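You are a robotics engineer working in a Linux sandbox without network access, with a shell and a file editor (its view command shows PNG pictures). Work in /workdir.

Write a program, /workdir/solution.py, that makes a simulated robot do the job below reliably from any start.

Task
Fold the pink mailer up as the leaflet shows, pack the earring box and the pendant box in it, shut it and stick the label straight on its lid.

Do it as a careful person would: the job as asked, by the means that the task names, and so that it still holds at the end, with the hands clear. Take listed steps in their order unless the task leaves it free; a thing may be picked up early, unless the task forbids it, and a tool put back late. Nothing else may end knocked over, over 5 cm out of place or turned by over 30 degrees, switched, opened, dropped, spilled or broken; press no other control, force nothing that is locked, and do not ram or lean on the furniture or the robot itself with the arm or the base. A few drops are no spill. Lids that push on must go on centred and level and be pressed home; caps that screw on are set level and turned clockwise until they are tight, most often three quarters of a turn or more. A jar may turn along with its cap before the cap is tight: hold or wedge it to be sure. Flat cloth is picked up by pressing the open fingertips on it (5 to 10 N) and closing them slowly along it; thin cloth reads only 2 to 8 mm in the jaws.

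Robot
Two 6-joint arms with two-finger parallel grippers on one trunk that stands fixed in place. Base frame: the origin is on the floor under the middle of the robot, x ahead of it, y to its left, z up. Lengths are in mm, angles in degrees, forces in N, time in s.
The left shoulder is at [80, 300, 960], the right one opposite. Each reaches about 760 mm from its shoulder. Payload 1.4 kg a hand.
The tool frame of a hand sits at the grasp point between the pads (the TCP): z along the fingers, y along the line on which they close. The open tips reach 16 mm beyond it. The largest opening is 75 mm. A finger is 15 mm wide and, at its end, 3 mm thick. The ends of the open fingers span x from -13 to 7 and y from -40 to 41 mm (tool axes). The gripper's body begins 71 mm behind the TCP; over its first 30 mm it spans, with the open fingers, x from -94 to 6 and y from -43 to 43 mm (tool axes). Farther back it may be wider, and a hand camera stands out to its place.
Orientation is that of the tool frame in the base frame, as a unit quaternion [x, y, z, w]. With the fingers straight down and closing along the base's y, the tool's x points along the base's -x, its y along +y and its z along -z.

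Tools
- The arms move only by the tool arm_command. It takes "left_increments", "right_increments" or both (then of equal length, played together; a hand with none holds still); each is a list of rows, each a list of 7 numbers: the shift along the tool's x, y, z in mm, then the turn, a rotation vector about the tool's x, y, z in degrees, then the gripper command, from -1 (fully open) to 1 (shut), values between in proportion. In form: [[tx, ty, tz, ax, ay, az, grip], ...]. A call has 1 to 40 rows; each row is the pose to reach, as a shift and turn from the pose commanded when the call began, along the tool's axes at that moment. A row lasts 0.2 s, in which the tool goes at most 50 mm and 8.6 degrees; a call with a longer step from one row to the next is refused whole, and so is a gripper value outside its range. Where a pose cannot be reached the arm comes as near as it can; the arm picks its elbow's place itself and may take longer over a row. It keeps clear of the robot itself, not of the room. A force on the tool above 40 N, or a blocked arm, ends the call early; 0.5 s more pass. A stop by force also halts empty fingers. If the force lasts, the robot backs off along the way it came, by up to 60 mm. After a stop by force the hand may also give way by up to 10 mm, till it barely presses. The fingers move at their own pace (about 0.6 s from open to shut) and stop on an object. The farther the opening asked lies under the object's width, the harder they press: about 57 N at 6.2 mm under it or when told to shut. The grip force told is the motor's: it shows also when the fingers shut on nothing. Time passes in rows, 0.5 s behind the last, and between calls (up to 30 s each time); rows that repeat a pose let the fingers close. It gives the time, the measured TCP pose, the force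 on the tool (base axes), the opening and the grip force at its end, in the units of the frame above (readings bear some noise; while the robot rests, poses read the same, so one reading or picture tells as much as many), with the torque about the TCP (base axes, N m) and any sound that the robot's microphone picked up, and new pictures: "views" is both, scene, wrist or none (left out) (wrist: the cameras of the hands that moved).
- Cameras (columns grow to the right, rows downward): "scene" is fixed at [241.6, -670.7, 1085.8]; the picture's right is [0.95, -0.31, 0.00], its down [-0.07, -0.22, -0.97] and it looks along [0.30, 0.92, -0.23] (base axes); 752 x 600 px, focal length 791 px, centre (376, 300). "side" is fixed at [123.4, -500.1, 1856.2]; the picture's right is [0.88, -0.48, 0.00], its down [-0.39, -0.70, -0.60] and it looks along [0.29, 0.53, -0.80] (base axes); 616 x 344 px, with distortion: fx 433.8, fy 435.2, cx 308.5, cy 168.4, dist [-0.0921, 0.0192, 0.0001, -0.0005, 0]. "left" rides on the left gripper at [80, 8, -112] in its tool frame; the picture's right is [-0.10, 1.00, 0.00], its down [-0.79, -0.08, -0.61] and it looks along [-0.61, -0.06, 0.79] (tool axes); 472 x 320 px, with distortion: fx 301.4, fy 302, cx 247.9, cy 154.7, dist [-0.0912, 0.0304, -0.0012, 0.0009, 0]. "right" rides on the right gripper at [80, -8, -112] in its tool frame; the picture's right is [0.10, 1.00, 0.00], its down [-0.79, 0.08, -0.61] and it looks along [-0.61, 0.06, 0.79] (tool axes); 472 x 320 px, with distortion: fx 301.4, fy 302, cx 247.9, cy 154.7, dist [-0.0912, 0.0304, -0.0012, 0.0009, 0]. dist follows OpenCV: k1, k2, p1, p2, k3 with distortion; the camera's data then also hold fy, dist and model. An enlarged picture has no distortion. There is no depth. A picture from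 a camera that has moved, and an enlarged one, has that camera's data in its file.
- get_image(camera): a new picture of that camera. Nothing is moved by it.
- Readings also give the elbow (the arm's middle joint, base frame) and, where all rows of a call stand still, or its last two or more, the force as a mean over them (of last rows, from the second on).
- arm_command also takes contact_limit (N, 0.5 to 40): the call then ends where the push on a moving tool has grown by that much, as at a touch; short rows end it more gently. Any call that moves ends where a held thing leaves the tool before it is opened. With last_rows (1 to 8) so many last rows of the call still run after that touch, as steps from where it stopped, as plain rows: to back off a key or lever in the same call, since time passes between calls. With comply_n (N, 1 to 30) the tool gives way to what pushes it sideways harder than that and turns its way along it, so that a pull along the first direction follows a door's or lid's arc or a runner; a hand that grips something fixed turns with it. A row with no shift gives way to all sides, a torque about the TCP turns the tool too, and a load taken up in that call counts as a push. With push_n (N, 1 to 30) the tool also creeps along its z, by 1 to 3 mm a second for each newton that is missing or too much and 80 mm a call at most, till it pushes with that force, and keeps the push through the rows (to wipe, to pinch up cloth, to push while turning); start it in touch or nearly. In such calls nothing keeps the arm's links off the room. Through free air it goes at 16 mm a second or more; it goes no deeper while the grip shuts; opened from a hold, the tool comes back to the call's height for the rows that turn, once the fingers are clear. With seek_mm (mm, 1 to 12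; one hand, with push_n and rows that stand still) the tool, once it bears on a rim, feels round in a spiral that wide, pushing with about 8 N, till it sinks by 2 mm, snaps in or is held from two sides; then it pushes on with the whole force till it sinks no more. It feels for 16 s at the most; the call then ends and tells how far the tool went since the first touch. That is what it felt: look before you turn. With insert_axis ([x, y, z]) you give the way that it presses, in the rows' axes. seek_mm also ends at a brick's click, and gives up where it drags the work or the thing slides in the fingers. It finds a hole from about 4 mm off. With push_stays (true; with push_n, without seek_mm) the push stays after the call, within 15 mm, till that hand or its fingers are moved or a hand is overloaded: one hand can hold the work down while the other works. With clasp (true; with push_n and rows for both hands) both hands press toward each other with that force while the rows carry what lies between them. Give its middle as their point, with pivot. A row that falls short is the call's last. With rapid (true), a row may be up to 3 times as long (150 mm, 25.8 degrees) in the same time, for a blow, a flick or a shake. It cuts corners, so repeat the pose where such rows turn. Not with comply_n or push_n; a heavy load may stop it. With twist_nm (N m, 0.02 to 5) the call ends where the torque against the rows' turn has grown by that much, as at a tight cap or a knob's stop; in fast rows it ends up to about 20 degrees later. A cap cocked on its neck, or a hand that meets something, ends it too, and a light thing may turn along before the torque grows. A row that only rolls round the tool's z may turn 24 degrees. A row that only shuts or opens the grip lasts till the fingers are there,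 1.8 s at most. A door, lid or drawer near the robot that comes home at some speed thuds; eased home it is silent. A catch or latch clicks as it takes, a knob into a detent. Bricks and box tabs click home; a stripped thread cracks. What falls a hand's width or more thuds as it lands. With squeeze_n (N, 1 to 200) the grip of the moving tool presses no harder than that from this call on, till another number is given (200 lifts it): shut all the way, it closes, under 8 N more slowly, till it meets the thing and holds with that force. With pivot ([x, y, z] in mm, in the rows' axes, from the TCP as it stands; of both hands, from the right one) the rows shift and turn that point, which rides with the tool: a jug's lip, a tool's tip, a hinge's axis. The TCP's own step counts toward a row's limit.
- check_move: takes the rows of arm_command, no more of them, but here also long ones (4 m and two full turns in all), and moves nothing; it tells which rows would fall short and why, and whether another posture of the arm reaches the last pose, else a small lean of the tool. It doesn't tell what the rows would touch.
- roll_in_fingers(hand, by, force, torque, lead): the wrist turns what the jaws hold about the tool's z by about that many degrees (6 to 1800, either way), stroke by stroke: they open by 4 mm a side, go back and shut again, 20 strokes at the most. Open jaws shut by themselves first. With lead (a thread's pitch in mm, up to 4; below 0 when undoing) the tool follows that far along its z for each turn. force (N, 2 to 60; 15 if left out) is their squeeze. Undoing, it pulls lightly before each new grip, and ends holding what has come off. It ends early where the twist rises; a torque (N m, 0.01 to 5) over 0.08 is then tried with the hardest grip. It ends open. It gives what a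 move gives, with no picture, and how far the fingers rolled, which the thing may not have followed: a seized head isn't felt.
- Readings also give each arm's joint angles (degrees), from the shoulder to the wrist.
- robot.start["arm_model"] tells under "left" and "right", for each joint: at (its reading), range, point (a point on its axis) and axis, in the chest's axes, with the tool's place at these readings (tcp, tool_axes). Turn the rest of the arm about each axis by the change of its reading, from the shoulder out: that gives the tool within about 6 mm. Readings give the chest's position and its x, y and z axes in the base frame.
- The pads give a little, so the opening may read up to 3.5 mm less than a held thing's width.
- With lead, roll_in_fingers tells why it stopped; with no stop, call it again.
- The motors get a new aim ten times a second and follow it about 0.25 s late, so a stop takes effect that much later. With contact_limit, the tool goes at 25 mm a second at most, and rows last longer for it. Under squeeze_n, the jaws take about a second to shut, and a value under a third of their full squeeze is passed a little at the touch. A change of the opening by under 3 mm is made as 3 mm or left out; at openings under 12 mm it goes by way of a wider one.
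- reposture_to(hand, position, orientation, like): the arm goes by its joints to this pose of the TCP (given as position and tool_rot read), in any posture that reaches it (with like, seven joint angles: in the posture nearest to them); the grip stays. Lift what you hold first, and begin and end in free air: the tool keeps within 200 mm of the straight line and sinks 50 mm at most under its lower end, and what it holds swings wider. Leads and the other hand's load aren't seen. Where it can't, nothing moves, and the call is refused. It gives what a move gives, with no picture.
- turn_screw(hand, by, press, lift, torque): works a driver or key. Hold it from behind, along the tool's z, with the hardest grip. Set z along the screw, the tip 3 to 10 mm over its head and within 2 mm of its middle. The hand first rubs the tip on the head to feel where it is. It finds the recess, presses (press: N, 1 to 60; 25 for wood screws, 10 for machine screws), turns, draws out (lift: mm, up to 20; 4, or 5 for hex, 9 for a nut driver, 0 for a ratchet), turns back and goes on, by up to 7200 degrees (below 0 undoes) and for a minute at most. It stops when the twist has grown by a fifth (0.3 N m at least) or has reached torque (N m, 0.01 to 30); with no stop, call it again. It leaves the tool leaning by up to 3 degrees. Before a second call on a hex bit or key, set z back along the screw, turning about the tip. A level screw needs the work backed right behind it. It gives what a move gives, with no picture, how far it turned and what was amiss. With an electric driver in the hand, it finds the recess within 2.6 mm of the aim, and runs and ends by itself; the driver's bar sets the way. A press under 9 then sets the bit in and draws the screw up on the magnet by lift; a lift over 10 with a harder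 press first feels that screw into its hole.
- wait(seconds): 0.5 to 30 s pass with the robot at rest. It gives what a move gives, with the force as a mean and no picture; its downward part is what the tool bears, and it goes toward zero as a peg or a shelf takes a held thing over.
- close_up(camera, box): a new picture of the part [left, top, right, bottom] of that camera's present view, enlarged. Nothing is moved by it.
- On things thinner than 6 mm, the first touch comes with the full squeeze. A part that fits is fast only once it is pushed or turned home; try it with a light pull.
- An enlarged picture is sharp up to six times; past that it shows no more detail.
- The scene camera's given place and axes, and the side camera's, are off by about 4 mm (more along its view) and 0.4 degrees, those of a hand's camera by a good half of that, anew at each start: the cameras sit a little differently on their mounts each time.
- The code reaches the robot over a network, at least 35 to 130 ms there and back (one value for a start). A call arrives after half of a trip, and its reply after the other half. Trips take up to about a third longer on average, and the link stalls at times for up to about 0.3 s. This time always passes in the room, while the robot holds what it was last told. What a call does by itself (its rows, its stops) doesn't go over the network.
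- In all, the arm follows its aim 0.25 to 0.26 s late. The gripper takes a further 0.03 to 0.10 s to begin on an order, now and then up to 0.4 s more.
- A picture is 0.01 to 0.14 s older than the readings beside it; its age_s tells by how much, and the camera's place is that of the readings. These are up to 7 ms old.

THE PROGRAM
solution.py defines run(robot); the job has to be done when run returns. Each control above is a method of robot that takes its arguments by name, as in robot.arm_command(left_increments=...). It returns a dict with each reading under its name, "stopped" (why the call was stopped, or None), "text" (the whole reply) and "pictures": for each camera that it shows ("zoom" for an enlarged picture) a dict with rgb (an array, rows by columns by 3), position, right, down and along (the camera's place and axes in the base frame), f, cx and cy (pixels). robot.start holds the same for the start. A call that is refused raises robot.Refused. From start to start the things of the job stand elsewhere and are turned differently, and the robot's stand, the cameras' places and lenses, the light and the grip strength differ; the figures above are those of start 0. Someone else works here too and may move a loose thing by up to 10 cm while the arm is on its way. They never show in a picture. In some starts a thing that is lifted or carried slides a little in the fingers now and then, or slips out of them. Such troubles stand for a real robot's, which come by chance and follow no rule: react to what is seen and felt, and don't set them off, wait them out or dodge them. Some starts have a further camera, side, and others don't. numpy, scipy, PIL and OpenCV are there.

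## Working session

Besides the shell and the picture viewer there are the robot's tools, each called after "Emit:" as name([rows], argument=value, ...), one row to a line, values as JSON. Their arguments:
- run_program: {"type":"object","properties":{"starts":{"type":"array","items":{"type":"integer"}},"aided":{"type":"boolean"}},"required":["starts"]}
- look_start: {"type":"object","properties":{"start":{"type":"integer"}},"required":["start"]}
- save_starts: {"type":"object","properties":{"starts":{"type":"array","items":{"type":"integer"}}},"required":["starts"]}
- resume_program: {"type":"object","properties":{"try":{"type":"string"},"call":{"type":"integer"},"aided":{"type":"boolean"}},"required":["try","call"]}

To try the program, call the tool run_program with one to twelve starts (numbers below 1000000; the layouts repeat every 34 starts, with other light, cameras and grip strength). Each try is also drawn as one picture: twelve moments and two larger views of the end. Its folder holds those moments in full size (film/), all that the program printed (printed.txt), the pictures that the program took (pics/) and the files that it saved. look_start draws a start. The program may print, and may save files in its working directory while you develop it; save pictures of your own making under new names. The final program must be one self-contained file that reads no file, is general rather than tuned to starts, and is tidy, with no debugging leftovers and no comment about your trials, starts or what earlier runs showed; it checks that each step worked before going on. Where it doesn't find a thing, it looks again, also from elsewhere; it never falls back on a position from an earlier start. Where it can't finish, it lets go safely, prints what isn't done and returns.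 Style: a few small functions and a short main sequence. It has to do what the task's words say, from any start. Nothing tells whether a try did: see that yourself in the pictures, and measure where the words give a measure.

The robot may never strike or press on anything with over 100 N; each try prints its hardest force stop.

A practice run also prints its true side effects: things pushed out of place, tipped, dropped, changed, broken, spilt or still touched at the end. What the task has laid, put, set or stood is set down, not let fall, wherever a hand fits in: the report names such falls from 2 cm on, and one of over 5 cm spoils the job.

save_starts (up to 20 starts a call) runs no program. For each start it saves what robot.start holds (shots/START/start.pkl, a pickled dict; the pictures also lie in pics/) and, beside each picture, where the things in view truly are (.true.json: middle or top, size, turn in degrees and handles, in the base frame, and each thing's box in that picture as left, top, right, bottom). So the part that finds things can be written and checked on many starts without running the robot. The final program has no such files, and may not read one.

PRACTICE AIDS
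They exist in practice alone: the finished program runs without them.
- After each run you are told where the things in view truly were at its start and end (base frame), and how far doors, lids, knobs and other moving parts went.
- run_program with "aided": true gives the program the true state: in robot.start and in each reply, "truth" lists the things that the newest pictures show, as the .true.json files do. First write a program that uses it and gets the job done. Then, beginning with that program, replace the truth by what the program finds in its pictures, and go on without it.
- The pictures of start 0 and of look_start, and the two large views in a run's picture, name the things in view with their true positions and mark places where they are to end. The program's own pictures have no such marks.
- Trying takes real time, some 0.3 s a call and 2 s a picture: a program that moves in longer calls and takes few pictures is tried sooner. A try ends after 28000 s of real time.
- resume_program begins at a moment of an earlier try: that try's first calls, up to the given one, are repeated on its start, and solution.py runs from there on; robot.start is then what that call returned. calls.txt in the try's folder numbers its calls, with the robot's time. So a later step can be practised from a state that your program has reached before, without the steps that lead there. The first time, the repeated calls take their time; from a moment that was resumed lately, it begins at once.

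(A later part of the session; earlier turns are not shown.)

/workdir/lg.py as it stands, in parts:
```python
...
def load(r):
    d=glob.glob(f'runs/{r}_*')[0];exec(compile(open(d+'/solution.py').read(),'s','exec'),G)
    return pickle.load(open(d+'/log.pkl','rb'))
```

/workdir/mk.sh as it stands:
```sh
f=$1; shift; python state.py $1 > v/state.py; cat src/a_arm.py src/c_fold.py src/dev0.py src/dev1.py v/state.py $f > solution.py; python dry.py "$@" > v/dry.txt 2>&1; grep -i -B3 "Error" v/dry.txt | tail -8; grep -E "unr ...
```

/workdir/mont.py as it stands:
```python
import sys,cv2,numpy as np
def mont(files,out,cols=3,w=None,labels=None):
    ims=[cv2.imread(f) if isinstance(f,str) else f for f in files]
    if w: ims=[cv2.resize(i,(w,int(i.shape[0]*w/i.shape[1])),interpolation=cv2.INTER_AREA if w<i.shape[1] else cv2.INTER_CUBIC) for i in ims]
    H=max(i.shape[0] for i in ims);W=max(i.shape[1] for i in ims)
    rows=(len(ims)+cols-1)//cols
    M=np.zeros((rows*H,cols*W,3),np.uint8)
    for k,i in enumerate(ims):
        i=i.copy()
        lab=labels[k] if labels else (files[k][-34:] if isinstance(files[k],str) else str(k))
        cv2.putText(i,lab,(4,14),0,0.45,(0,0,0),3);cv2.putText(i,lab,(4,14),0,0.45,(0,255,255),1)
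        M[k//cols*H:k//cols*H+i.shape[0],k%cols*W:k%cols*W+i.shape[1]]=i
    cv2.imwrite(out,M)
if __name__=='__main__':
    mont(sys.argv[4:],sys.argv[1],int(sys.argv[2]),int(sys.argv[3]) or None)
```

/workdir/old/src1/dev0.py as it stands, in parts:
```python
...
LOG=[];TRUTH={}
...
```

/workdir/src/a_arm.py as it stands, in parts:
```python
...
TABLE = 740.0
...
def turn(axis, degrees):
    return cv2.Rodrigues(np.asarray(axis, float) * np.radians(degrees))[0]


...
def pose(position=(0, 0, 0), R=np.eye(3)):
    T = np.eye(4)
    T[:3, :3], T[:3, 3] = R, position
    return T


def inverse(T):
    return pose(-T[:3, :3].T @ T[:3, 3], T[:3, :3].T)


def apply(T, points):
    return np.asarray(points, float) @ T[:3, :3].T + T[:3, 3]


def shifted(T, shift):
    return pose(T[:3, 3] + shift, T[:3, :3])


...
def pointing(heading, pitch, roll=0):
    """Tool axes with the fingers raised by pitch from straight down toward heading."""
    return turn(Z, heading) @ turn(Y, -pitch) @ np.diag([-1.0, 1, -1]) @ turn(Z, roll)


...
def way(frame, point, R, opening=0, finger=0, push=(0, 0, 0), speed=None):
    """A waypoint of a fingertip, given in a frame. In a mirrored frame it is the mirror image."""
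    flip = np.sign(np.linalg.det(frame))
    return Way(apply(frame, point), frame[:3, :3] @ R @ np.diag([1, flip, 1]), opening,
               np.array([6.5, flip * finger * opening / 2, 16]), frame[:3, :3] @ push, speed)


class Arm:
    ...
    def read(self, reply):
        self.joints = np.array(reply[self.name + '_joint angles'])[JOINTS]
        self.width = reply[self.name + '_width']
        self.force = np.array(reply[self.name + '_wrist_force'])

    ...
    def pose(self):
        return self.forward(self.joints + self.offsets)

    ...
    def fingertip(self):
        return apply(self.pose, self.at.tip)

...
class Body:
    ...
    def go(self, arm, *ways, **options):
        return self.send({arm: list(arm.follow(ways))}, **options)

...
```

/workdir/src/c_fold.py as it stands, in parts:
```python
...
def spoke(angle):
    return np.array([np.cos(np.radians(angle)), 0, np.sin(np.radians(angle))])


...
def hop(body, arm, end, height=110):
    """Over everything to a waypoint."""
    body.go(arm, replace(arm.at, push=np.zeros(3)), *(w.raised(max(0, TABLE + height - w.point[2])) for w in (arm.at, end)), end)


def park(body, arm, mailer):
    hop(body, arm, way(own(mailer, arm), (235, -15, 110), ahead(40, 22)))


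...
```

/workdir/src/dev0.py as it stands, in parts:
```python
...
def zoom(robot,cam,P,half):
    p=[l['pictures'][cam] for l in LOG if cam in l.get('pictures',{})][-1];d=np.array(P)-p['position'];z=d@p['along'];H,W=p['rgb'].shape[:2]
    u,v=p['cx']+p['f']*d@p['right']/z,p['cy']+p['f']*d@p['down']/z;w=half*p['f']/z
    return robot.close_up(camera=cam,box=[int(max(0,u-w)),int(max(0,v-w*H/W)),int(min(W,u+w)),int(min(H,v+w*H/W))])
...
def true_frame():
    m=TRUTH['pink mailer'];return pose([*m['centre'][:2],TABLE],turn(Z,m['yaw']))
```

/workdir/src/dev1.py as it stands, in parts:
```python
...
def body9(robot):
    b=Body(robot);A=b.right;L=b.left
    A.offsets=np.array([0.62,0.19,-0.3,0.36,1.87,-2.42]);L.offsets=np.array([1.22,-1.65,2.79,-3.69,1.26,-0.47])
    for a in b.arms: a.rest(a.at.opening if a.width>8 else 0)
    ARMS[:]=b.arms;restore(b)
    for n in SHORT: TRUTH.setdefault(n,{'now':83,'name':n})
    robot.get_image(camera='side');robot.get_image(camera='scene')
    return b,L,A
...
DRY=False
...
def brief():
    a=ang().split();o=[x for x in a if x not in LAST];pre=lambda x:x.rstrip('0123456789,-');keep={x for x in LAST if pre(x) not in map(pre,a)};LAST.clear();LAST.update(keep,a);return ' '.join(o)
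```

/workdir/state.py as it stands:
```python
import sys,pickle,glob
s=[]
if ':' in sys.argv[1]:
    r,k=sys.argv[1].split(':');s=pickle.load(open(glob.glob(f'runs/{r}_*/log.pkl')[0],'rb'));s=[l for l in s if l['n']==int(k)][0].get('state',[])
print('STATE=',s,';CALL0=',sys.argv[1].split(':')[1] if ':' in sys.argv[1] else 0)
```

View /workdir/v/a.jpg

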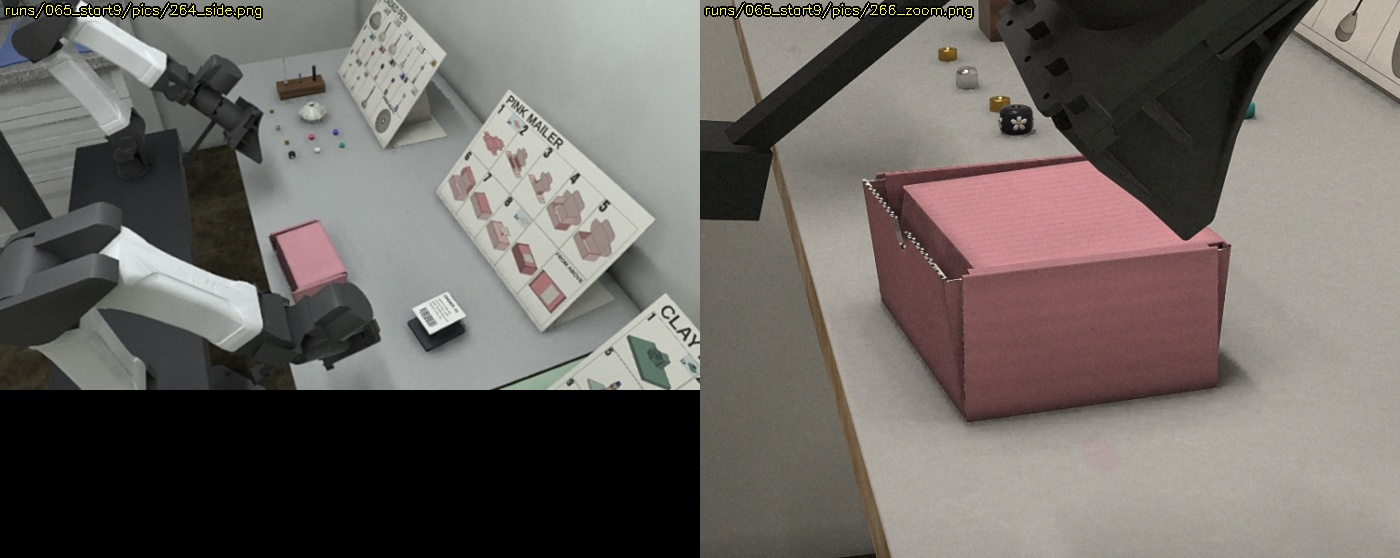

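```bash
cd /workdir && python - <<'E'
import json,glob
for f in glob.glob('shots/9/pics/*.true.json')[:4]:
    d=json.load(open(f))
    for t in d['things']:
        if 'label' in t['name']: print(f[-20:],t)
    print({k:v for k,v in d.items() if k!='things'})
E
ls v pics | head -60; ls runs | head -8; ls runs/003*/pics runs/004*/pics | head -40
```

```text
s/000_side.true.json {'name': 'label', 'centre': [578.0, -217.0, 802.0], 'size': [60.0, 80.0, 0.0], 'yaw': -81.0, 'tilt': 0, 'foot_top_z': [802.0, 803.0], 'box': [363, 257, 410, 291]}
{'time_s': 0.0}
/000_scene.true.json {'name': 'label', 'centre': [578.0, -217.0, 802.0], 'size': [60.0, 80.0, 0.0], 'yaw': -81.0, 'tilt': 0, 'foot_top_z': [802.0, 803.0], 'box': [457, 405, 553, 433]}
{'time_s': 0.0}
/000_right.true.json {'name': 'label', 'centre': [578.0, -217.0, 802.0], 'size': [60.0, 80.0, 0.0], 'yaw': -81.0, 'tilt': 0, 'foot_top_z': [802.0, 803.0]}
{'time_s': 0.0}
s/000_left.true.json {'name': 'label', 'centre': [578.0, -217.0, 802.0], 'size': [60.0, 80.0, 0.0], 'yaw': -81.0, 'tilt': 0, 'foot_top_z': [802.0, 803.0], 'box': [28, 197, 76, 229]}
{'time_s': 0.0}
pics:

v:
a.jpg
a.png
b.jpg
dry.txt
film.png
lay.png
m.png
state.py
003_start0
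004_start9
005_start9
006_start9
007_start9
008_start9
009_start9
010_start9
runs/003_start0/pics:
000_left.json
000_left.png
000_right.json
000_right.png
000_scene.json
000_scene.png
000_side.json
000_side.png
001_zoom.json
001_zoom.png
002_zoom.json
002_zoom.png
003_zoom.json
003_zoom.png
004_zoom.json
004_zoom.png
005_zoom.json
005_zoom.png
006_zoom.json
006_zoom.png
007_zoom.json
007_zoom.png
008_zoom.json
008_zoom.png
009_right.json
009_right.png
009_scene.json
009_scene.png
010_zoom.json
010_zoom.png

runs/004_start9/pics:
000_left.json
000_left.png
000_right.json
000_right.png
000_scene.json
000_scene.png
000_side.json
```

```bash
cd /workdir && python mont.py v/a.jpg 4 380 runs/003_start0/pics/00[1-8]_zoom.png start0/pics/000_side.png start0/pics/000_scene.png
```

```text
(no output)
```

View /workdir/v/a.jpg

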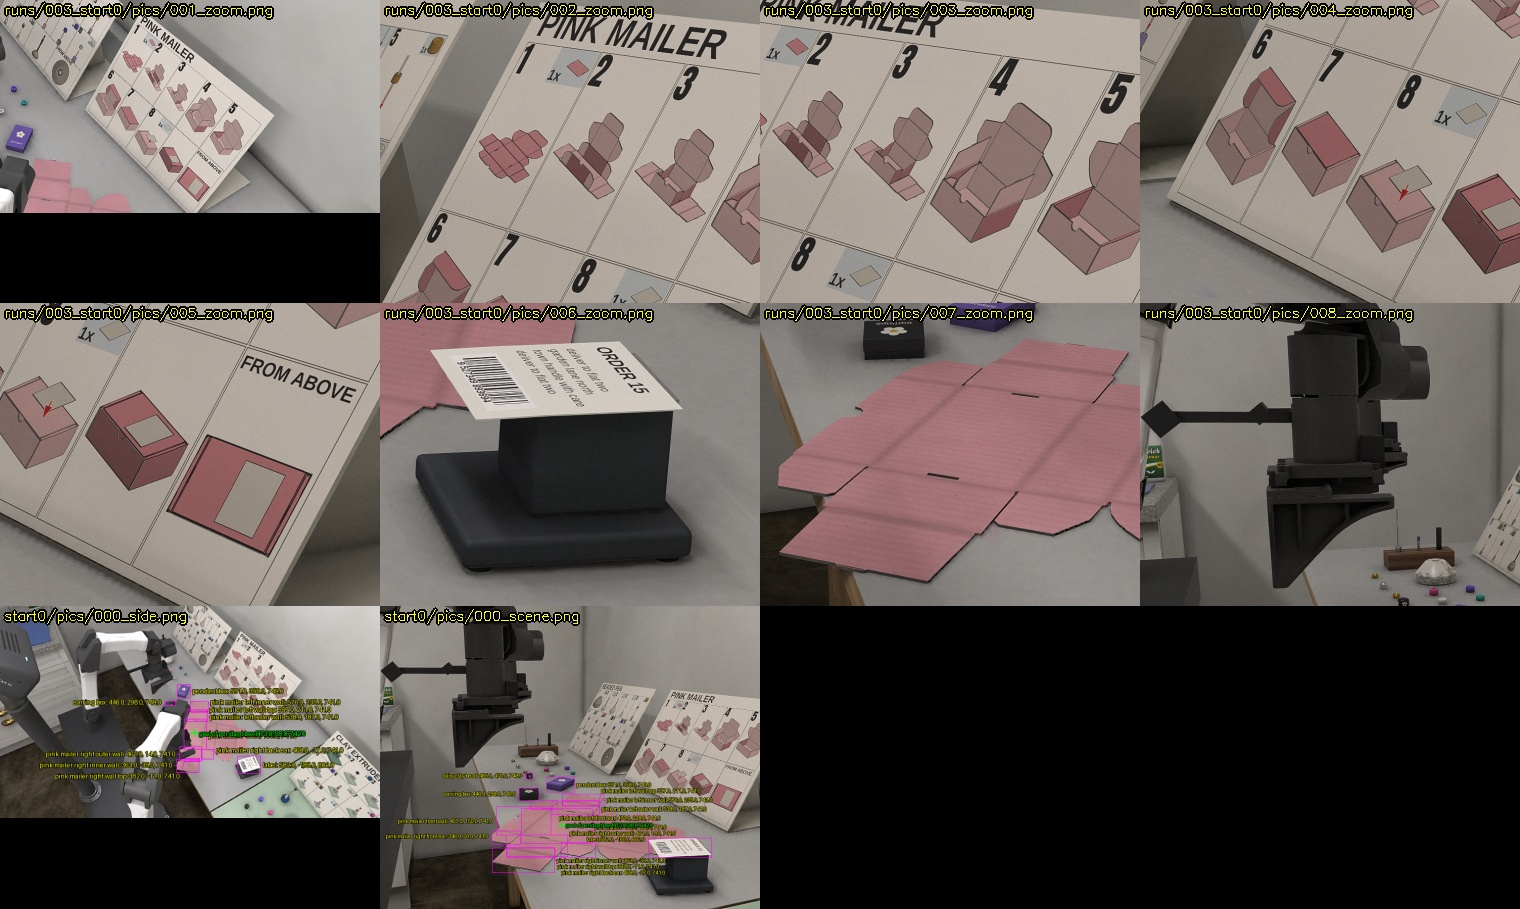

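```bash
cd /workdir && tail -4 runs/065_start9/calls.txt | cut -c1-100; cat > e15.py <<'E'
def main(robot):
    b,L,A=body9(robot);M=true_frame()
    F=shifted(pose((578,-217,TABLE),turn(Z,-81)),62*Z)
    def n(t,half=90):
        if DRY: return
        robot.get_image(camera='side');robot.get_image(camera='scene');zoom(robot,'scene',A.fingertip+(25,0,0),half);zoom(robot,'side',A.fingertip+(25,0,0),half)
        l=TRUTH['label'];print(LOG[-1]['n'],t,A.width,A.fingertip.round(),l['centre'],l['yaw'],l['tilt'],l.get('foot_top_z'),l['size'])
    def at(F,v,z,pitch,opening,**k): return way(F,(-9.5,v,z),pointing(90,pitch,-90),opening,**k)
    print(pointing(90,60,-90))
    hop(b,A,at(F,-60,4,60,26));b.go(A,at(F,-25,1,60,26,speed=5));n('in')
    b.go(A,*[at(F,-25,1,60,0,speed=4)]*4);n('shut')
    b.go(A,at(F,-22,20,60,0,speed=3));n('up20')
    b.go(A,at(F,-15,70,60,0,speed=5));n('up70')
    G=M@pose((25,9,60))
    b.go(A,at(G,-10,80,50,0));n('over')
E
sh mk.sh e15.py 065:209; head -3 v/dry.txt
```

```text
212 599.9 s wait
213 599.9 s get_image
214 600.0 s get_image
215 600.1 s close_up
!! 209 call arm_command
!! 209 kw {'right_increments': [[0.0, 0.0, 0.0, 0.0, 0.0, 0.0, 0.5920784389125773], [0.0, 0.0, 0.0, 0.0, 0.0, 0.0, 0.5920784389125773], [8.121276319841854, -2.0519517260936766, -0.45190397726878473, 1.0827965720841886, 0.11069344644393428, 0.3056723201024954, 0.5945895345745813], [12.81383244116364, -4.074159479900601, -4.558811431244521, 2.7019500077723695, 0.43836245613910696, 1.4572509855267222, 0.6020609900515461], [17.42487181830802, -4.655772840107048, -10.3717112893803, 4.408481118620928, -0.07969874342399137, 3.3362616596575005, 0.6143088333132898], [23.677617448561023, -5.436210512987444, -18.261826985026573, 6.740695472742217, -0.7889622614003228, 5.90224675936046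, 0.631031481810447], [31.378014582188257, -6.391713012042445, -27.995160698166046, 9.642937819341217, -1.674024418241242, 9.092537717896112, 0.651817168437729], [40.28993524103987, -7.502853317222943, -39.290290043101436, 13.04543825664651, -2.7157667321193273, 12.829219671834137, 0.6761540806066335], [50.14607828418332, -8.757954066275701, -51.83144607601821, 16.86568156605736, -3.8916194031905453, 17.020953869563755, 0.703442962769981], [60.66081518420822, -10.153334249526395, -65.2820986241743, 21.010186087914093, -5.1757700740173265, 21.565115433601207, 0.7330118720823027], [71.54347555029085, -11.689959049626978, -79.29742273541751, 25.37672735661403, -6.539394565629822, 26.35024195508247, 0.7641327238627451], [82.5102698570638, -13.367160877033413, -93.53429892924089, 29.85696286502251, -7.951001114923754, 31.25875573749377, 0.7960392194562886], [93.29334358480662, -15.175071257088135, -107.65820178505498, 34.33934279239821, -9.376941834456384, 36.16987797819711, 0.8279457150498319], [103.64623019835938, -17.087900462251852, -121.34722999209964, 38.712158103335334, -10.782096357993344, 40.96262869983829, 0.8590665668302746], [113.34591947120714, -19.060019930467874, -134.2943162073933, 42.86657704362486, -12.130708491646047, 45.518812863491405, 0.8886354761425962], [122.19256466249999, -21.02600840958921, -146.20904903133135, 46.69953680841484, -13.387355824223372, 49.72591797787475, 0.9159243583059437], [130.0082836810666, -22.90473543791991, -156.82042083466274, 50.116382024227796, -14.518031092748037, 53.47987152648867, 0.9402612704748482], [136.63645959867267, -24.606575824465992, -165.8812746185639, 53.033175271531114, -15.491297895915952, 56.687615239490505, 0.9610469571021303], [141.9424593085257, -26.042269316743997, -173.17449634845275, 55.378642017592895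, -16.279458503973476, 59.2694474819893, 0.9777696055992874], [146.28579674995285, -26.473656769492933, -178.0733644954263, 57.00439686724253, -16.722142033884488, 61.35674056898253, 0.9900174488610312], [148.54820153944786, -26.928312542267392, -181.35667254181874, 57.98660564435053, -16.97574182722474, 62.65122868320587, 0.997488904337996], [149.1787191108407, -27.171244823719533, -182.5681744346008, 58.320107049489444, -17.065730220232737, 63.07918145678765, 1.0], [149.1787191108407, -27.171244823719533, -182.5681744346008, 58.320107049489444, -17.065730220232737, 63.07918145678765, 1.0]]}
!! 209 n 209
```

```bash
cd /workdir && sed -i 's/(-9.5,v,z)/(9.5,v,z)/; /print(pointing/d' e15.py; sh mk.sh e15.py 065:212
```

```text
(no output)
```

Emit:
resume_program(try="065_start9", call=212, aided=true)

```text
start 9: the program ran to its end; ended at 621 s after 28 calls; force stops 0; side effects: order label is still touched; picture: runs/066_start9/film.png
truly, at the start (base frame, mm): pink mailer middle [398.0, 17.0, 741.0], turned -76.0 degrees; earring box middle [448.0, 272.0, 749.0], turned 8.0 degrees; pink mailer inside top [402.0, 18.0, 742.0], turned -76.0 degrees; pendant box middle [369.0, 354.0, 749.0], turned 118.0 degrees; label middle [578.0, -217.0, 802.0], turned -81.0 degrees; black clay slug middle [435.0, -420.0, 747.0], turned -90.0 degrees; white clay slug middle [435.0, -485.0, 747.0], turned -90.0 degrees; pink mailer left inner wall middle [355.0, 183.0, 741.0], turned to -0.0 degrees (shut 90.0, open 0.0); pink mailer left front ear middle [297.0, 95.0, 741.0], turned to -0.0 degrees (shut 90.0, open 0.0); pink mailer left wall top middle [363.0, 154.0, 741.0], turned to -0.0 degrees (shut 90.0, open 0.0); pink mailer left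 outer wall middle [370.0, 124.0, 741.0], turned to -0.0 degrees (shut 90.0, open 0.0); purple clay slug middle [505.0, -425.0, 747.0], turned -90.0 degrees; pink clay slug middle [505.0, -490.0, 747.0], turned -90.0 degrees; pink mailer left back ear middle [449.0, 134.0, 741.0], turned to 0.0 degrees (shut 90.0, open 0.0); pink mailer front wall middle [321.0, -3.0, 741.0], turned to 0.0 degrees (shut 90.0, open 0.0); daisy clay bead middle [435.0, 370.0, 748.0], turned -90.0 degrees
truly, at the end (base frame, mm): pink mailer middle [381.0, -4.0, 741.0], turned -85.0 degrees; label middle [402.0, -32.0, 860.0], turned -85.0 degrees; pink mailer lid middle [389.0, -3.0, 796.0], turned to 99.7 degrees (shut 90.0, open 0.0); pink mailer right wall top middle [388.0, -83.0, 799.0], turned to 80.5 degrees (shut 90.0, open 0.0); pink mailer right lid wing middle [396.0, -75.0, 775.0], turned to 90.9 degrees (shut 90.0, open 0.0); pink mailer tuck flap middle [336.0, -8.0, 769.0], turned to 78.9 degrees (shut 90.0, open 0.0); pink mailer right inner wall middle [388.0, -80.0, 772.0], turned to 98.7 degrees (shut 90.0, open 0.0); pink mailer front wall middle [326.0, -9.0, 769.0], turned to 82.9 degrees (shut 90.0, open 0.0); pink mailer right front ear middle [356.0, -86.0, 771.0], turned to 89.4 degrees (shut 90.0, open 0.0); pink mailer right outer wall middle [388.0, -85.0, 770.0], turned to 89.5 degrees (shut 90.0, open 0.0); pink mailer right back ear middle [420.0, -80.0, 771.0], turned to 89.4 degrees (shut 90.0, open 0.0); pink mailer back wall middle [435.0, 1.0, 770.0], turned to 82.7 degrees (shut 90.0, open 0.0); pink mailer left wall top middle [374.0, 74.0, 799.0], turned to 82.8 degrees (shut 90.0, open 0.0); pink mailer left lid wing middle [383.0, 68.0,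 775.0], turned to 91.9 degrees (shut 90.0, open 0.0); pink mailer left inner wall middle [374.0, 71.0, 771.0], turned to 96.4 degrees (shut 90.0, open 0.0); pink mailer left front ear middle [341.0, 71.0, 771.0], turned to 89.4 degrees (shut 90.0, open 0.0)
truly, parts that move: pink mailer left inner wall turns from 90 (shut) to 0 (open) degrees: -0 at the start, -0 to 96.9 on the way, 96.4 at the end; pink mailer left front ear turns from 90 (shut) to 0 (open) degrees: -0 at the start, -0 to 89.5 on the way, 89.4 at the end; pink mailer left wall top turns from 90 (shut) to 0 (open) degrees: -0 at the start, -0 to 82.8 on the way, 82.8 at the end; pink mailer left outer wall turns from 90 (shut) to 0 (open) degrees: -0 at the start, -0 to 89.6 on the way, 89.5 at the end; pink mailer left back ear turns from 90 (shut) to 0 (open) degrees: 0 at the start, 0 to 89.8 on the way, 89.4 at the end; pink mailer front wall turns from 90 (shut) to 0 (open) degrees: 0 at the start, 0 to 89.5 on the way, 82.9 at the end; pink mailer right wall top turns from 90 (shut) to 0 (open) degrees: 80.5 at the start, 80.5 to 80.5 on the way, 80.5 at the end; pink mailer right lid wing turns from 90 (shut) to 0 (open) degrees: 91 at the start, 90.9 to 91 on the way, 90.9 at the end
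220 in 26.5 [ 557. -229.  807.] [578.0, -217.0, 802.0] -81.0 0 [802.0, 803.0] [60.0, 80.0, 0.0]
225 shut 0.2 [ 560. -228.  809.] [583.0, -216.0, 809.0] -80.0 1 [802.0, 817.0] [60.0, 80.0, 0.0]
230 up20 0.2 [ 560. -228.  822.] [582.0, -216.0, 815.0] -80.0 17 [802.0, 828.0] [60.0, 80.0, 0.0]
235 up70 0.2 [ 565. -226.  873.] [583.0, -216.0, 856.0] -80.0 35 [833.0, 879.0] [60.0, 80.0, 0.0]
240 over 0.2 [383. -37. 879.] [402.0, -32.0, 860.0] -85.0 45 [831.0, 888.0] [60.0, 80.0, 0.0]
```

```bash
cd /workdir && python mont.py v/a.jpg 4 380 $(ls runs/066_start9/pics/*zoom.png | head -8)
```

```text
(no output)
```

View /workdir/v/a.jpg

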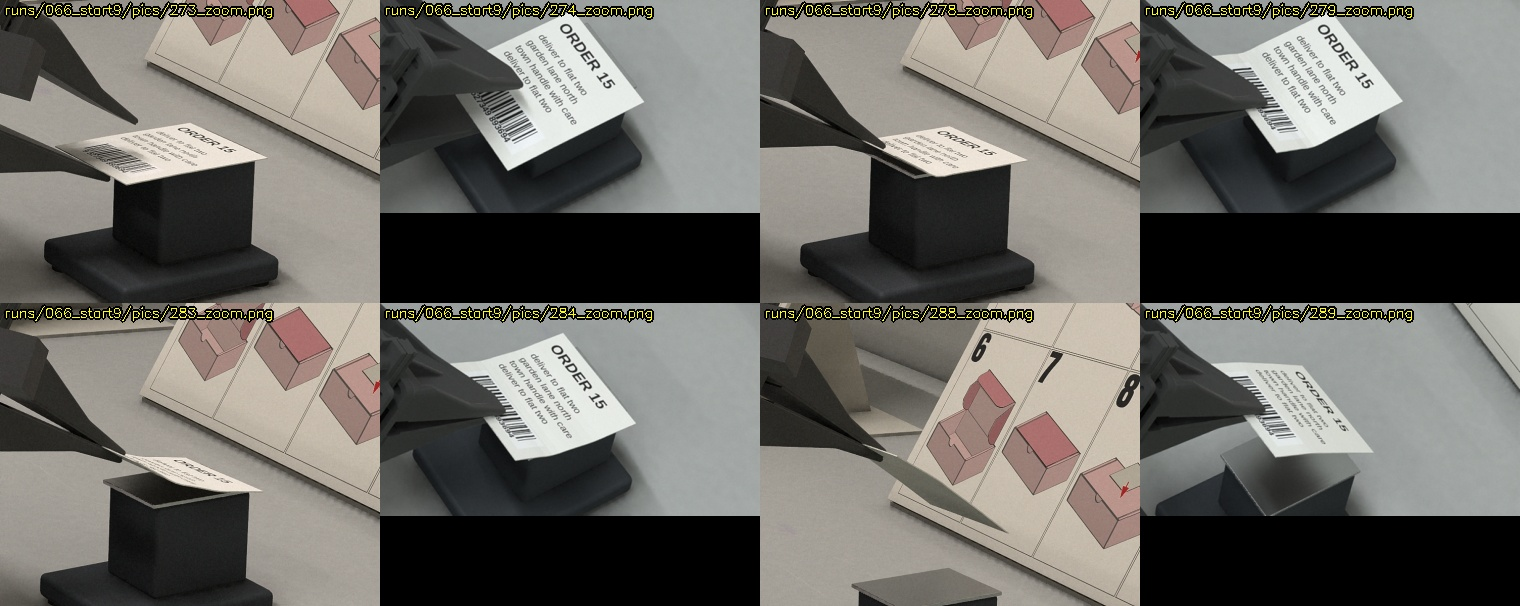

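```bash
cd /workdir && cat > e16.py <<'E'
def main(robot):
    b,L,A=body9(robot);M=true_frame()
    def n(t,half=100,pic=True):
        if DRY: return
        robot.get_image(camera='side');robot.get_image(camera='scene');pic and zoom(robot,'scene',apply(G,(0,0,0)),half)
        l=TRUTH['label'];print(LOG[-1]['n'],t,A.width,apply(inverse(G),A.fingertip).round(),apply(inverse(G),l['centre']).round(),l['yaw'],l['tilt'],l.get('foot_top_z'),brief())
    def at(F,v,z,pitch,opening,**k): return way(F,(9.5,v,z),pointing(90,pitch,-90),opening,**k)
    G=M@pose((25,8,57))
    b.go(A,at(G,-5,52,50,0),at(G,-5,45,50,0,speed=2));n('touch')
    b.go(A,*(at(G,40-63*spoke(a)[0],63*spoke(a)[2],50+(45-a)/8,0,speed=3) for a in (35,25,15,5)));n('laid')
    b.go(A,*[at(G,-25,7,55,14,speed=4)]*3);n('open')
    b.go(A,at(G,-55,9,55,14,speed=2));n('out')
    b.go(A,at(G,-55,50,50,14,speed=4));n('up')
    for u,v in((0,25),(0,0),(0,-32)):
        b.go(A,*(way(G,(u,v,z),pointing(110,25),0,push=-f*Z,speed=s) for z,f,s in((25,0,None),(0,0,4),(0,6,4),(0,6,4),(25,0,6))));n('press',pic=False)
    park(b,A,M);n('end');DRY or zoom(robot,'side',apply(G,(0,0,0)),130)
E
sh mk.sh e16.py 066:236
```

```text
(no output)
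```

Emit:
resume_program(try="066_start9", call=236, aided=true)

```text
start 9: the program crashed; ended at 621 s after 2 calls; force stops 0; side effects: order label is still touched; picture: runs/067_start9/film.png
truly, at the start (base frame, mm): pink mailer middle [398.0, 17.0, 741.0], turned -76.0 degrees; earring box middle [448.0, 272.0, 749.0], turned 8.0 degrees; pink mailer inside top [402.0, 18.0, 742.0], turned -76.0 degrees; pendant box middle [369.0, 354.0, 749.0], turned 118.0 degrees; label middle [578.0, -217.0, 802.0], turned -81.0 degrees; black clay slug middle [435.0, -420.0, 747.0], turned -90.0 degrees; white clay slug middle [435.0, -485.0, 747.0], turned -90.0 degrees; pink mailer left inner wall middle [355.0, 183.0, 741.0], turned to -0.0 degrees (shut 90.0, open 0.0); pink mailer left front ear middle [297.0, 95.0, 741.0], turned to -0.0 degrees (shut 90.0, open 0.0); pink mailer left wall top middle [363.0, 154.0, 741.0], turned to -0.0 degrees (shut 90.0, open 0.0); pink mailer left outer wall middle [370.0, 124.0, 741.0], turned to -0.0 degrees (shut 90.0, open 0.0); purple clay slug middle [505.0, -425.0, 747.0], turned -90.0 degrees; pink clay slug middle [505.0, -490.0, 747.0], turned -90.0 degrees; pink mailer left back ear middle [449.0, 134.0, 741.0], turned to 0.0 degrees (shut 90.0, open 0.0); pink mailer front wall middle [321.0, -3.0, 741.0], turned to 0.0 degrees (shut 90.0, open 0.0); daisy clay bead middle [435.0, 370.0, 748.0], turned -90.0 degrees
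truly, at the end (base frame, mm): pink mailer middle [381.0, -4.0, 741.0], turned -85.0 degrees; label middle [402.0, -31.0, 860.0], turned -85.0 degrees; pink mailer lid middle [389.0, -3.0, 796.0], turned to 99.7 degrees (shut 90.0, open 0.0); pink mailer right wall top middle [388.0, -83.0, 799.0], turned to 80.5 degrees (shut 90.0, open 0.0); pink mailer right lid wing middle [396.0, -75.0, 775.0], turned to 90.9 degrees (shut 90.0, open 0.0); pink mailer tuck flap middle [336.0, -8.0, 769.0], turned to 78.9 degrees (shut 90.0, open 0.0); pink mailer right inner wall middle [388.0, -80.0, 772.0], turned to 98.7 degrees (shut 90.0, open 0.0); pink mailer front wall middle [326.0, -9.0, 769.0], turned to 82.9 degrees (shut 90.0, open 0.0); pink mailer right front ear middle [356.0, -86.0, 771.0], turned to 89.4 degrees (shut 90.0, open 0.0); pink mailer right outer wall middle [388.0, -85.0, 770.0], turned to 89.5 degrees (shut 90.0, open 0.0); pink mailer right back ear middle [420.0, -80.0, 771.0], turned to 89.4 degrees (shut 90.0, open 0.0); pink mailer back wall middle [435.0, 1.0, 770.0], turned to 82.7 degrees (shut 90.0, open 0.0); pink mailer left wall top middle [374.0, 74.0, 799.0], turned to 82.8 degrees (shut 90.0, open 0.0); pink mailer left inner wall middle [374.0, 71.0, 771.0], turned to 96.4 degrees (shut 90.0, open 0.0); pink mailer left front ear middle [341.0, 71.0, 771.0], turned to 89.4 degrees (shut 90.0, open 0.0); pink mailer left outer wall middle [373.0, 76.0, 770.0], turned to 89.5 degrees (shut 90.0, open 0.0)
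truly, parts that move: pink mailer left inner wall turns from 90 (shut) to 0 (open) degrees: -0 at the start, -0 to 96.4 on the way, 96.4 at the end; pink mailer left front ear turns from 90 (shut) to 0 (open) degrees: -0 at the start, -0 to 89.4 on the way, 89.4 at the end; pink mailer left wall top turns from 90 (shut) to 0 (open) degrees: -0 at the start, -0 to 82.8 on the way, 82.8 at the end; pink mailer left outer wall turns from 90 (shut) to 0 (open) degrees: -0 at the start, -0 to 89.5 on the way, 89.5 at the end; pink mailer left back ear turns from 90 (shut) to 0 (open) degrees: 0 at the start, 0 to 0 on the way, 0 at the end; pink mailer front wall turns from 90 (shut) to 0 (open) degrees: 0 at the start, 0 to 82.9 on the way, 82.9 at the end; pink mailer right wall top turns from 90 (shut) to 0 (open) degrees: 80.5 at the start, 80.5 to 80.5 on the way, 80.5 at the end; pink mailer right outer wall turns from 90 (shut) to 0 (open) degrees: 89.5 at the start, 89.5 to 89.5 on the way, 89.5 at the end
Traceback (most recent call last):
  File "solution.py", line 474, in run
    try: main(robot)
         ~~~~^^^^^^^
  File "solution.py", line 514, in main
    b,L,A=body9(robot);M=true_frame()
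                         ~~~~~~~~~~^^
  File "solution.py", line 483, in true_frame
    m=TRUTH['pink mailer'];return pose([*m['centre'][:2],TABLE],turn(Z,m['yaw']))
      ~~~~~^^^^^^^^^^^^^^^
KeyError: 'pink mailer'
```

```bash
cd /workdir && python mont.py v/a.jpg 4 380 $(ls runs/067_start9/pics/*zoom.png | head -8)
```

```text
ls: cannot access 'runs/067_start9/pics/*zoom.png': No such file or directory
Traceback (most recent call last):
  File "/workdir/mont.py", line 15, in <module>
    mont(sys.argv[4:],sys.argv[1],int(sys.argv[2]),int(sys.argv[3]) or None)
    ~~~~^^^^^^^^^^^^^^^^^^^^^^^^^^^^^^^^^^^^^^^^^^^^^^^^^^^^^^^^^^^^^^^^^^^^
  File "/workdir/mont.py", line 5, in mont
    H=max(i.shape[0] for i in ims);W=max(i.shape[1] for i in ims)
ValueError: max() iterable argument is empty
```

View /workdir/v/a.jpg

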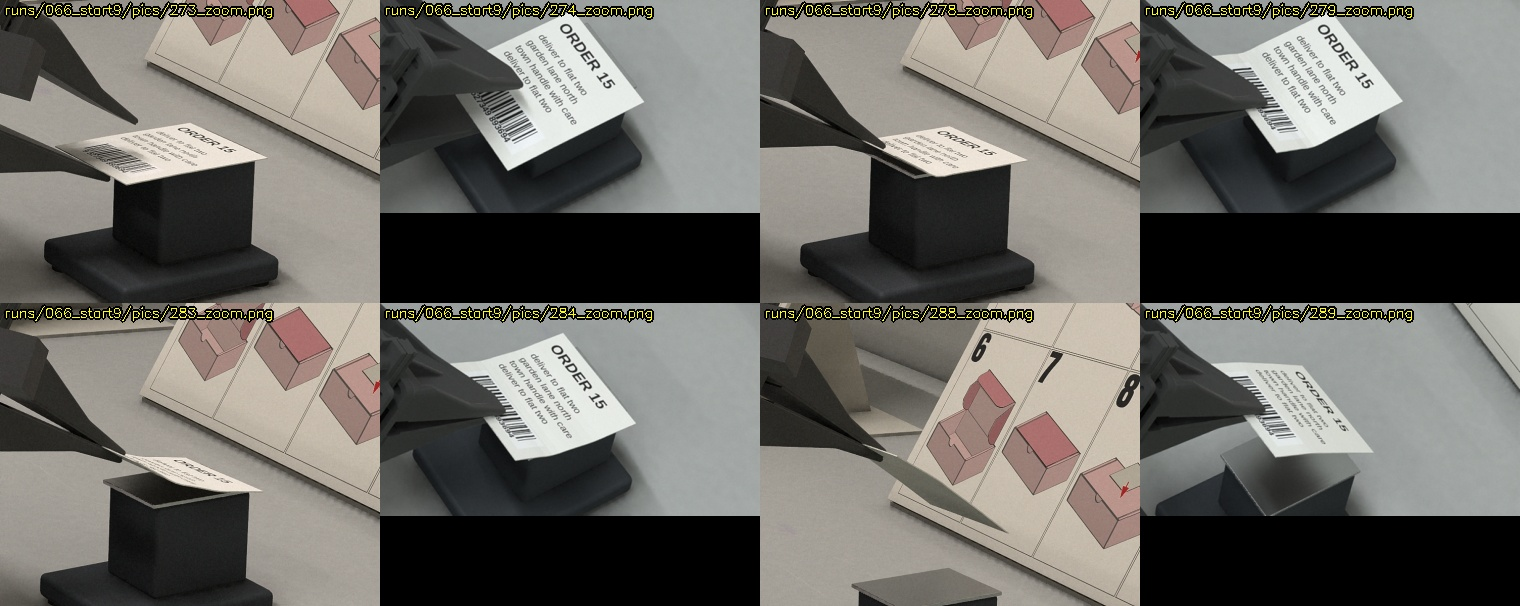

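```bash
cd /workdir && cat state.py; sed -i 's/^    b,L,A=body9(robot);M=true_frame()/    TRUTH["pink mailer"]=dict(name="pink mailer",centre=[381,-4,741],yaw=-85,tilt=0);b,L,A=body9(robot);M=true_frame()/' e16.py; sh mk.sh e16.py 066:236
```

```text
import sys,pickle,glob
s=[]
if ':' in sys.argv[1]:
    r,k=sys.argv[1].split(':');s=pickle.load(open(glob.glob(f'runs/{r}_*/log.pkl')[0],'rb'));s=[l for l in s if l['n']==int(k)][0].get('state',[])
print('STATE=',s,';CALL0=',sys.argv[1].split(':')[1] if ':' in sys.argv[1] else 0)
```

Emit:
resume_program(try="066_start9", call=236, aided=true)

```text
start 9: the program ran to its end; ended at 659 s after 36 calls; force stops 0; side effects: order label is still touched; picture: runs/068_start9/film.png
truly, at the start (base frame, mm): pink mailer middle [398.0, 17.0, 741.0], turned -76.0 degrees; earring box middle [448.0, 272.0, 749.0], turned 8.0 degrees; pink mailer inside top [402.0, 18.0, 742.0], turned -76.0 degrees; pendant box middle [369.0, 354.0, 749.0], turned 118.0 degrees; label middle [578.0, -217.0, 802.0], turned -81.0 degrees; black clay slug middle [435.0, -420.0, 747.0], turned -90.0 degrees; white clay slug middle [435.0, -485.0, 747.0], turned -90.0 degrees; pink mailer left inner wall middle [355.0, 183.0, 741.0], turned to -0.0 degrees (shut 90.0, open 0.0); pink mailer left front ear middle [297.0, 95.0, 741.0], turned to -0.0 degrees (shut 90.0, open 0.0); pink mailer left wall top middle [363.0, 154.0, 741.0], turned to -0.0 degrees (shut 90.0, open 0.0); pink mailer left outer wall middle [370.0, 124.0, 741.0], turned to -0.0 degrees (shut 90.0, open 0.0); purple clay slug middle [505.0, -425.0, 747.0], turned -90.0 degrees; pink clay slug middle [505.0, -490.0, 747.0], turned -90.0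 degrees; pink mailer left back ear middle [449.0, 134.0, 741.0], turned to 0.0 degrees (shut 90.0, open 0.0); pink mailer front wall middle [321.0, -3.0, 741.0], turned to 0.0 degrees (shut 90.0, open 0.0); daisy clay bead middle [435.0, 370.0, 748.0], turned -90.0 degrees
truly, at the end (base frame, mm): label middle [382.0, -225.0, 844.0], turned 180.0 degrees; pink mailer right back ear middle [359.0, -232.0, 785.0], turned to 89.4 degrees (shut 90.0, open 0.0); pink mailer right wall top middle [330.0, -207.0, 807.0], turned to 80.5 degrees (shut 90.0, open 0.0); pink mailer right lid wing middle [345.0, -208.0, 790.0], turned to 90.8 degrees (shut 90.0, open 0.0); pink mailer lid middle [393.0, -162.0, 825.0], turned to 95.1 degrees (shut 90.0, open 0.0); pink mailer back wall middle [430.0, -198.0, 804.0], turned to 82.5 degrees (shut 90.0, open 0.0); pink mailer right inner wall middle [340.0, -206.0, 780.0], turned to 98.7 degrees (shut 90.0, open 0.0); pink mailer right outer wall middle [337.0, -209.0, 778.0], turned to 89.5 degrees (shut 90.0, open 0.0); pink mailer tuck flap middle [366.0, -121.0, 793.0], turned to 82.3 degrees (shut 90.0, open 0.0); pink mailer front wall middle [362.0, -115.0, 784.0], turned to 82.9 degrees (shut 90.0, open 0.0); pink mailer left lid wing middle [450.0, -114.0, 819.0], turned to 91.7 degrees (shut 90.0, open 0.0); pink mailer left back ear middle [474.0, -130.0, 817.0], turned to 89.6 degrees (shut 90.0, open 0.0); pink mailer left wall top middle [446.0, -105.0, 838.0], turned to 82.8 degrees (shut 90.0, open 0.0); pink mailer left inner wall middle [451.0, -107.0, 811.0], turned to 96.4 degrees (shut 90.0, open 0.0); pink mailer left outer wall middle [455.0, -103.0, 811.0], turned to 89.5 degrees (shut 90.0, open 0.0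); pink mailer left front ear middle [433.0, -80.0, 805.0], turned to 89.4 degrees (shut 90.0, open 0.0)
truly, parts that move: pink mailer left inner wall turns from 90 (shut) to 0 (open) degrees: -0 at the start, -0 to 96.4 on the way, 96.4 at the end; pink mailer left front ear turns from 90 (shut) to 0 (open) degrees: -0 at the start, -0 to 89.4 on the way, 89.4 at the end; pink mailer left wall top turns from 90 (shut) to 0 (open) degrees: -0 at the start, -0 to 82.8 on the way, 82.8 at the end; pink mailer left outer wall turns from 90 (shut) to 0 (open) degrees: -0 at the start, -0 to 89.5 on the way, 89.5 at the end; pink mailer left back ear turns from 90 (shut) to 0 (open) degrees: 0 at the start, 0 to 89.6 on the way, 89.6 at the end; pink mailer front wall turns from 90 (shut) to 0 (open) degrees: 0 at the start, 0 to 82.9 on the way, 82.9 at the end; pink mailer lid turns from 90 (shut) to 0 (open) degrees: 99.7 at the start, 94.5 to 99.9 on the way, 95.1 at the end; pink mailer right wall top turns from 90 (shut) to 0 (open) degrees: 80.5 at the start, 80.5 to 80.5 on the way, 80.5 at the end
242 touch 0.2 [ 9. -5. 46.] [ 3. 14. 29.] -84.0 42 [799.0, 853.0] M381,-4,741,-85,0 F83 B83 Lid100 Tk79 lFE89 rFE89 rBE89 lO90 lT83 lI96 rO90 rT80 rI99 rW91
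246 laid 0.2 [  8. -21.   7.] [3. 7. 8.] -85.0 3 [797.0, 813.0] 
250 open 13.8 [ 10. -24.   9.] [6. 1. 6.] -85.0 9 [798.0, 808.0] M379,-6,741,-85,0 lBE89
254 out 13.8 [  8. -55.   9.] [ 11. -29.   6.] -95.0 9 [798.0, 808.0] M353,-12,741,-95,0
258 up 13.8 [  9. -56.  50.] [ 14. -47.  30.] -107.0 81 [805.0, 850.0] M332,-12,743,-107,3 Lid94
261 press 0.2 [-0. 24. 23.] [23. 32. 21.] -154.0 15 [799.0, 838.0] M381,1,741,-112,0 B82 Lid100 lBE90
264 press 0.2 [ 2. -4. 22.] [27.  4. 22.] -155.0 11 [801.0, 837.0] M376,-7,743,-114,2
267 press 0.2 [  1. -34.  24.] [ 27. -27.  21.] -155.0 20 [800.0, 837.0] M344,-8,741,-114,0 Lid97
271 end 0.2 [208. -25.  53.] [195. -26.  47.] 180.0 140 [817.0, 871.0] M404,-156,766,-138,16 Lid95 Tk82
```

```bash
cd /workdir && python mont.py v/a.jpg 3 480 $(ls runs/068_start9/pics/*zoom.png | head -6)
```

```text
(no output)
```

View /workdir/v/a.jpg

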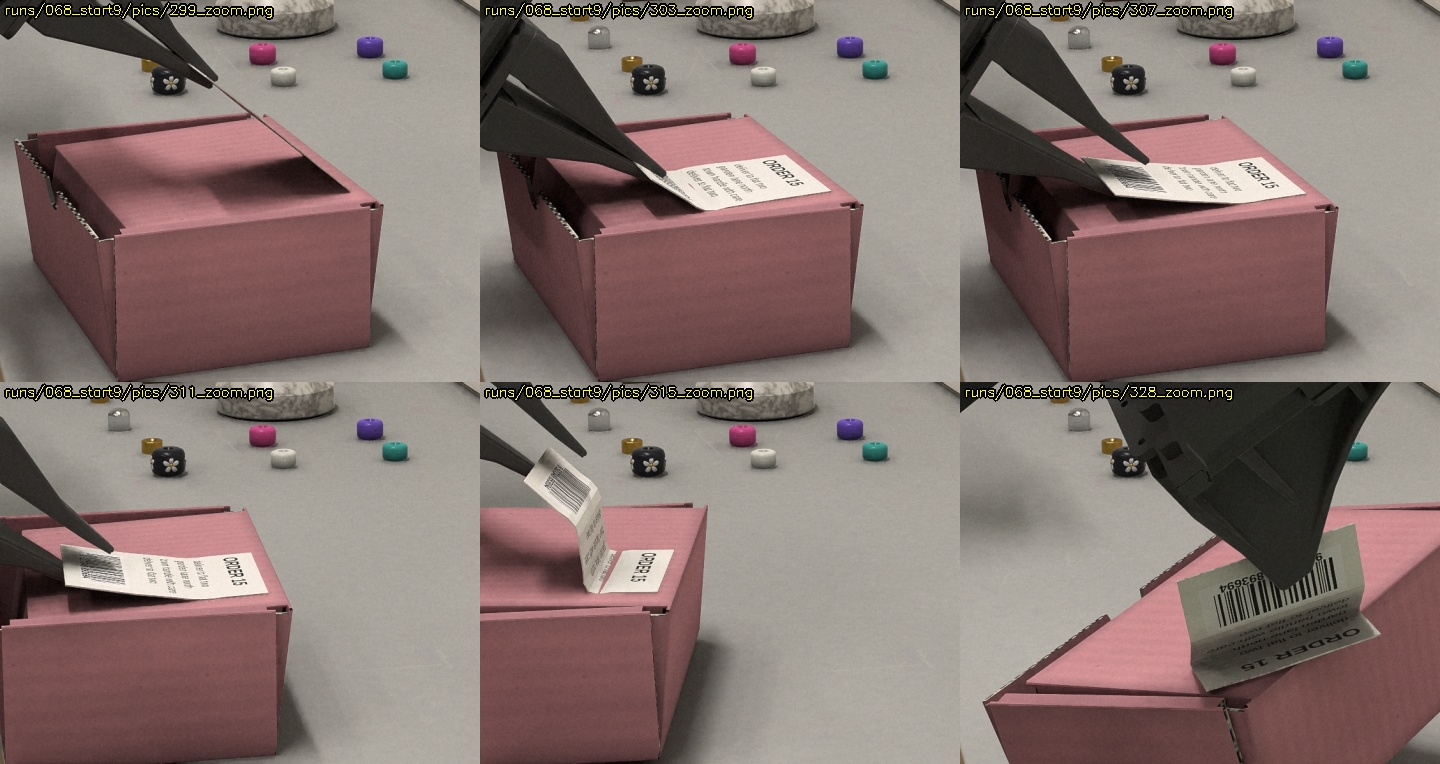

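```bash
cd /workdir && python - <<'E'
s=open('e16.py').read()
a=s.index("    b.go(A,*[at(G,-25,7");b=s.index("    for u,v in((0,25)")
s=s[:a]+'''    R=pointing(0,40)
    hop(b,L,way(G,(0,28,20),R))
    for v in(28,6): b.go(L,*(way(G,(0,v,z),R,0,push=-f*Z,speed=s) for z,f,s in((12,0,5),(1,0,3),(1,14,4),(1,14,4),(12,0,6))[:5-(v==6)]));n('held',pic=False)
    b.go(A,*[at(G,-20,9,50,12,speed=4)]*3);n('open')
    for v in(-30,-42,-55,-70):
        b.go(A,at(G,v,10,35,12,speed=2));n('out',pic=v in(-30,-55))
    b.go(A,at(G,-70,50,35,12,speed=4));n('up');park(b,L,M)
'''+s[b:]
s=s.replace("n('touch')","n('touch',pic=False)").replace("n('laid')","n('laid',pic=False)")
open('e16.py','w').write(s)
E
sh mk.sh e16.py 066:236
```

```text
TIGHT l:main525 armsCmd -1
TIGHT r:main526 arms 16 armsCmd -15
TIGHT r:main528 arms 8 armsCmd -16
TIGHT r:main529 armsCmd 7
TIGHT l:main529/park/hop armsCmd 7
```

```bash
cd /workdir && sed -i 's/for v in(28,6)/for v in(30,12)/; s/v==6/v==12/; s/(1,14,4),(1,14,4)/(1,10,4),(1,10,4)/' e16.py; for p in "0,60" "-20,55" "-30,45" "-30,60"; do sed -i "s/    R=pointing(.*/    R=pointing($p)/" e16.py; echo $p; sh mk.sh e16.py 066:236 | tail -4; done
```

```text
0,60
TIGHT r:main526 arms 19 armsCmd -6
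TIGHT r:main528 arms 13 armsCmd -8
TIGHT r:main529 armsCmd 30
TIGHT l:main529/park/hop armsCmd 33
-20,55
TIGHT l:main525 armsCmd 27
TIGHT r:main526 armsCmd 10
TIGHT r:main528 armsCmd 5
-30,45
TIGHT r:main526 armsCmd 1
TIGHT r:main528 armsCmd 2
TIGHT r:main529 armsCmd 32
TIGHT l:main529/park/hop armsCmd 33
-30,60
TIGHT l:main525 armsCmd 29
TIGHT r:main526 armsCmd 20
TIGHT r:main528 armsCmd 18
```

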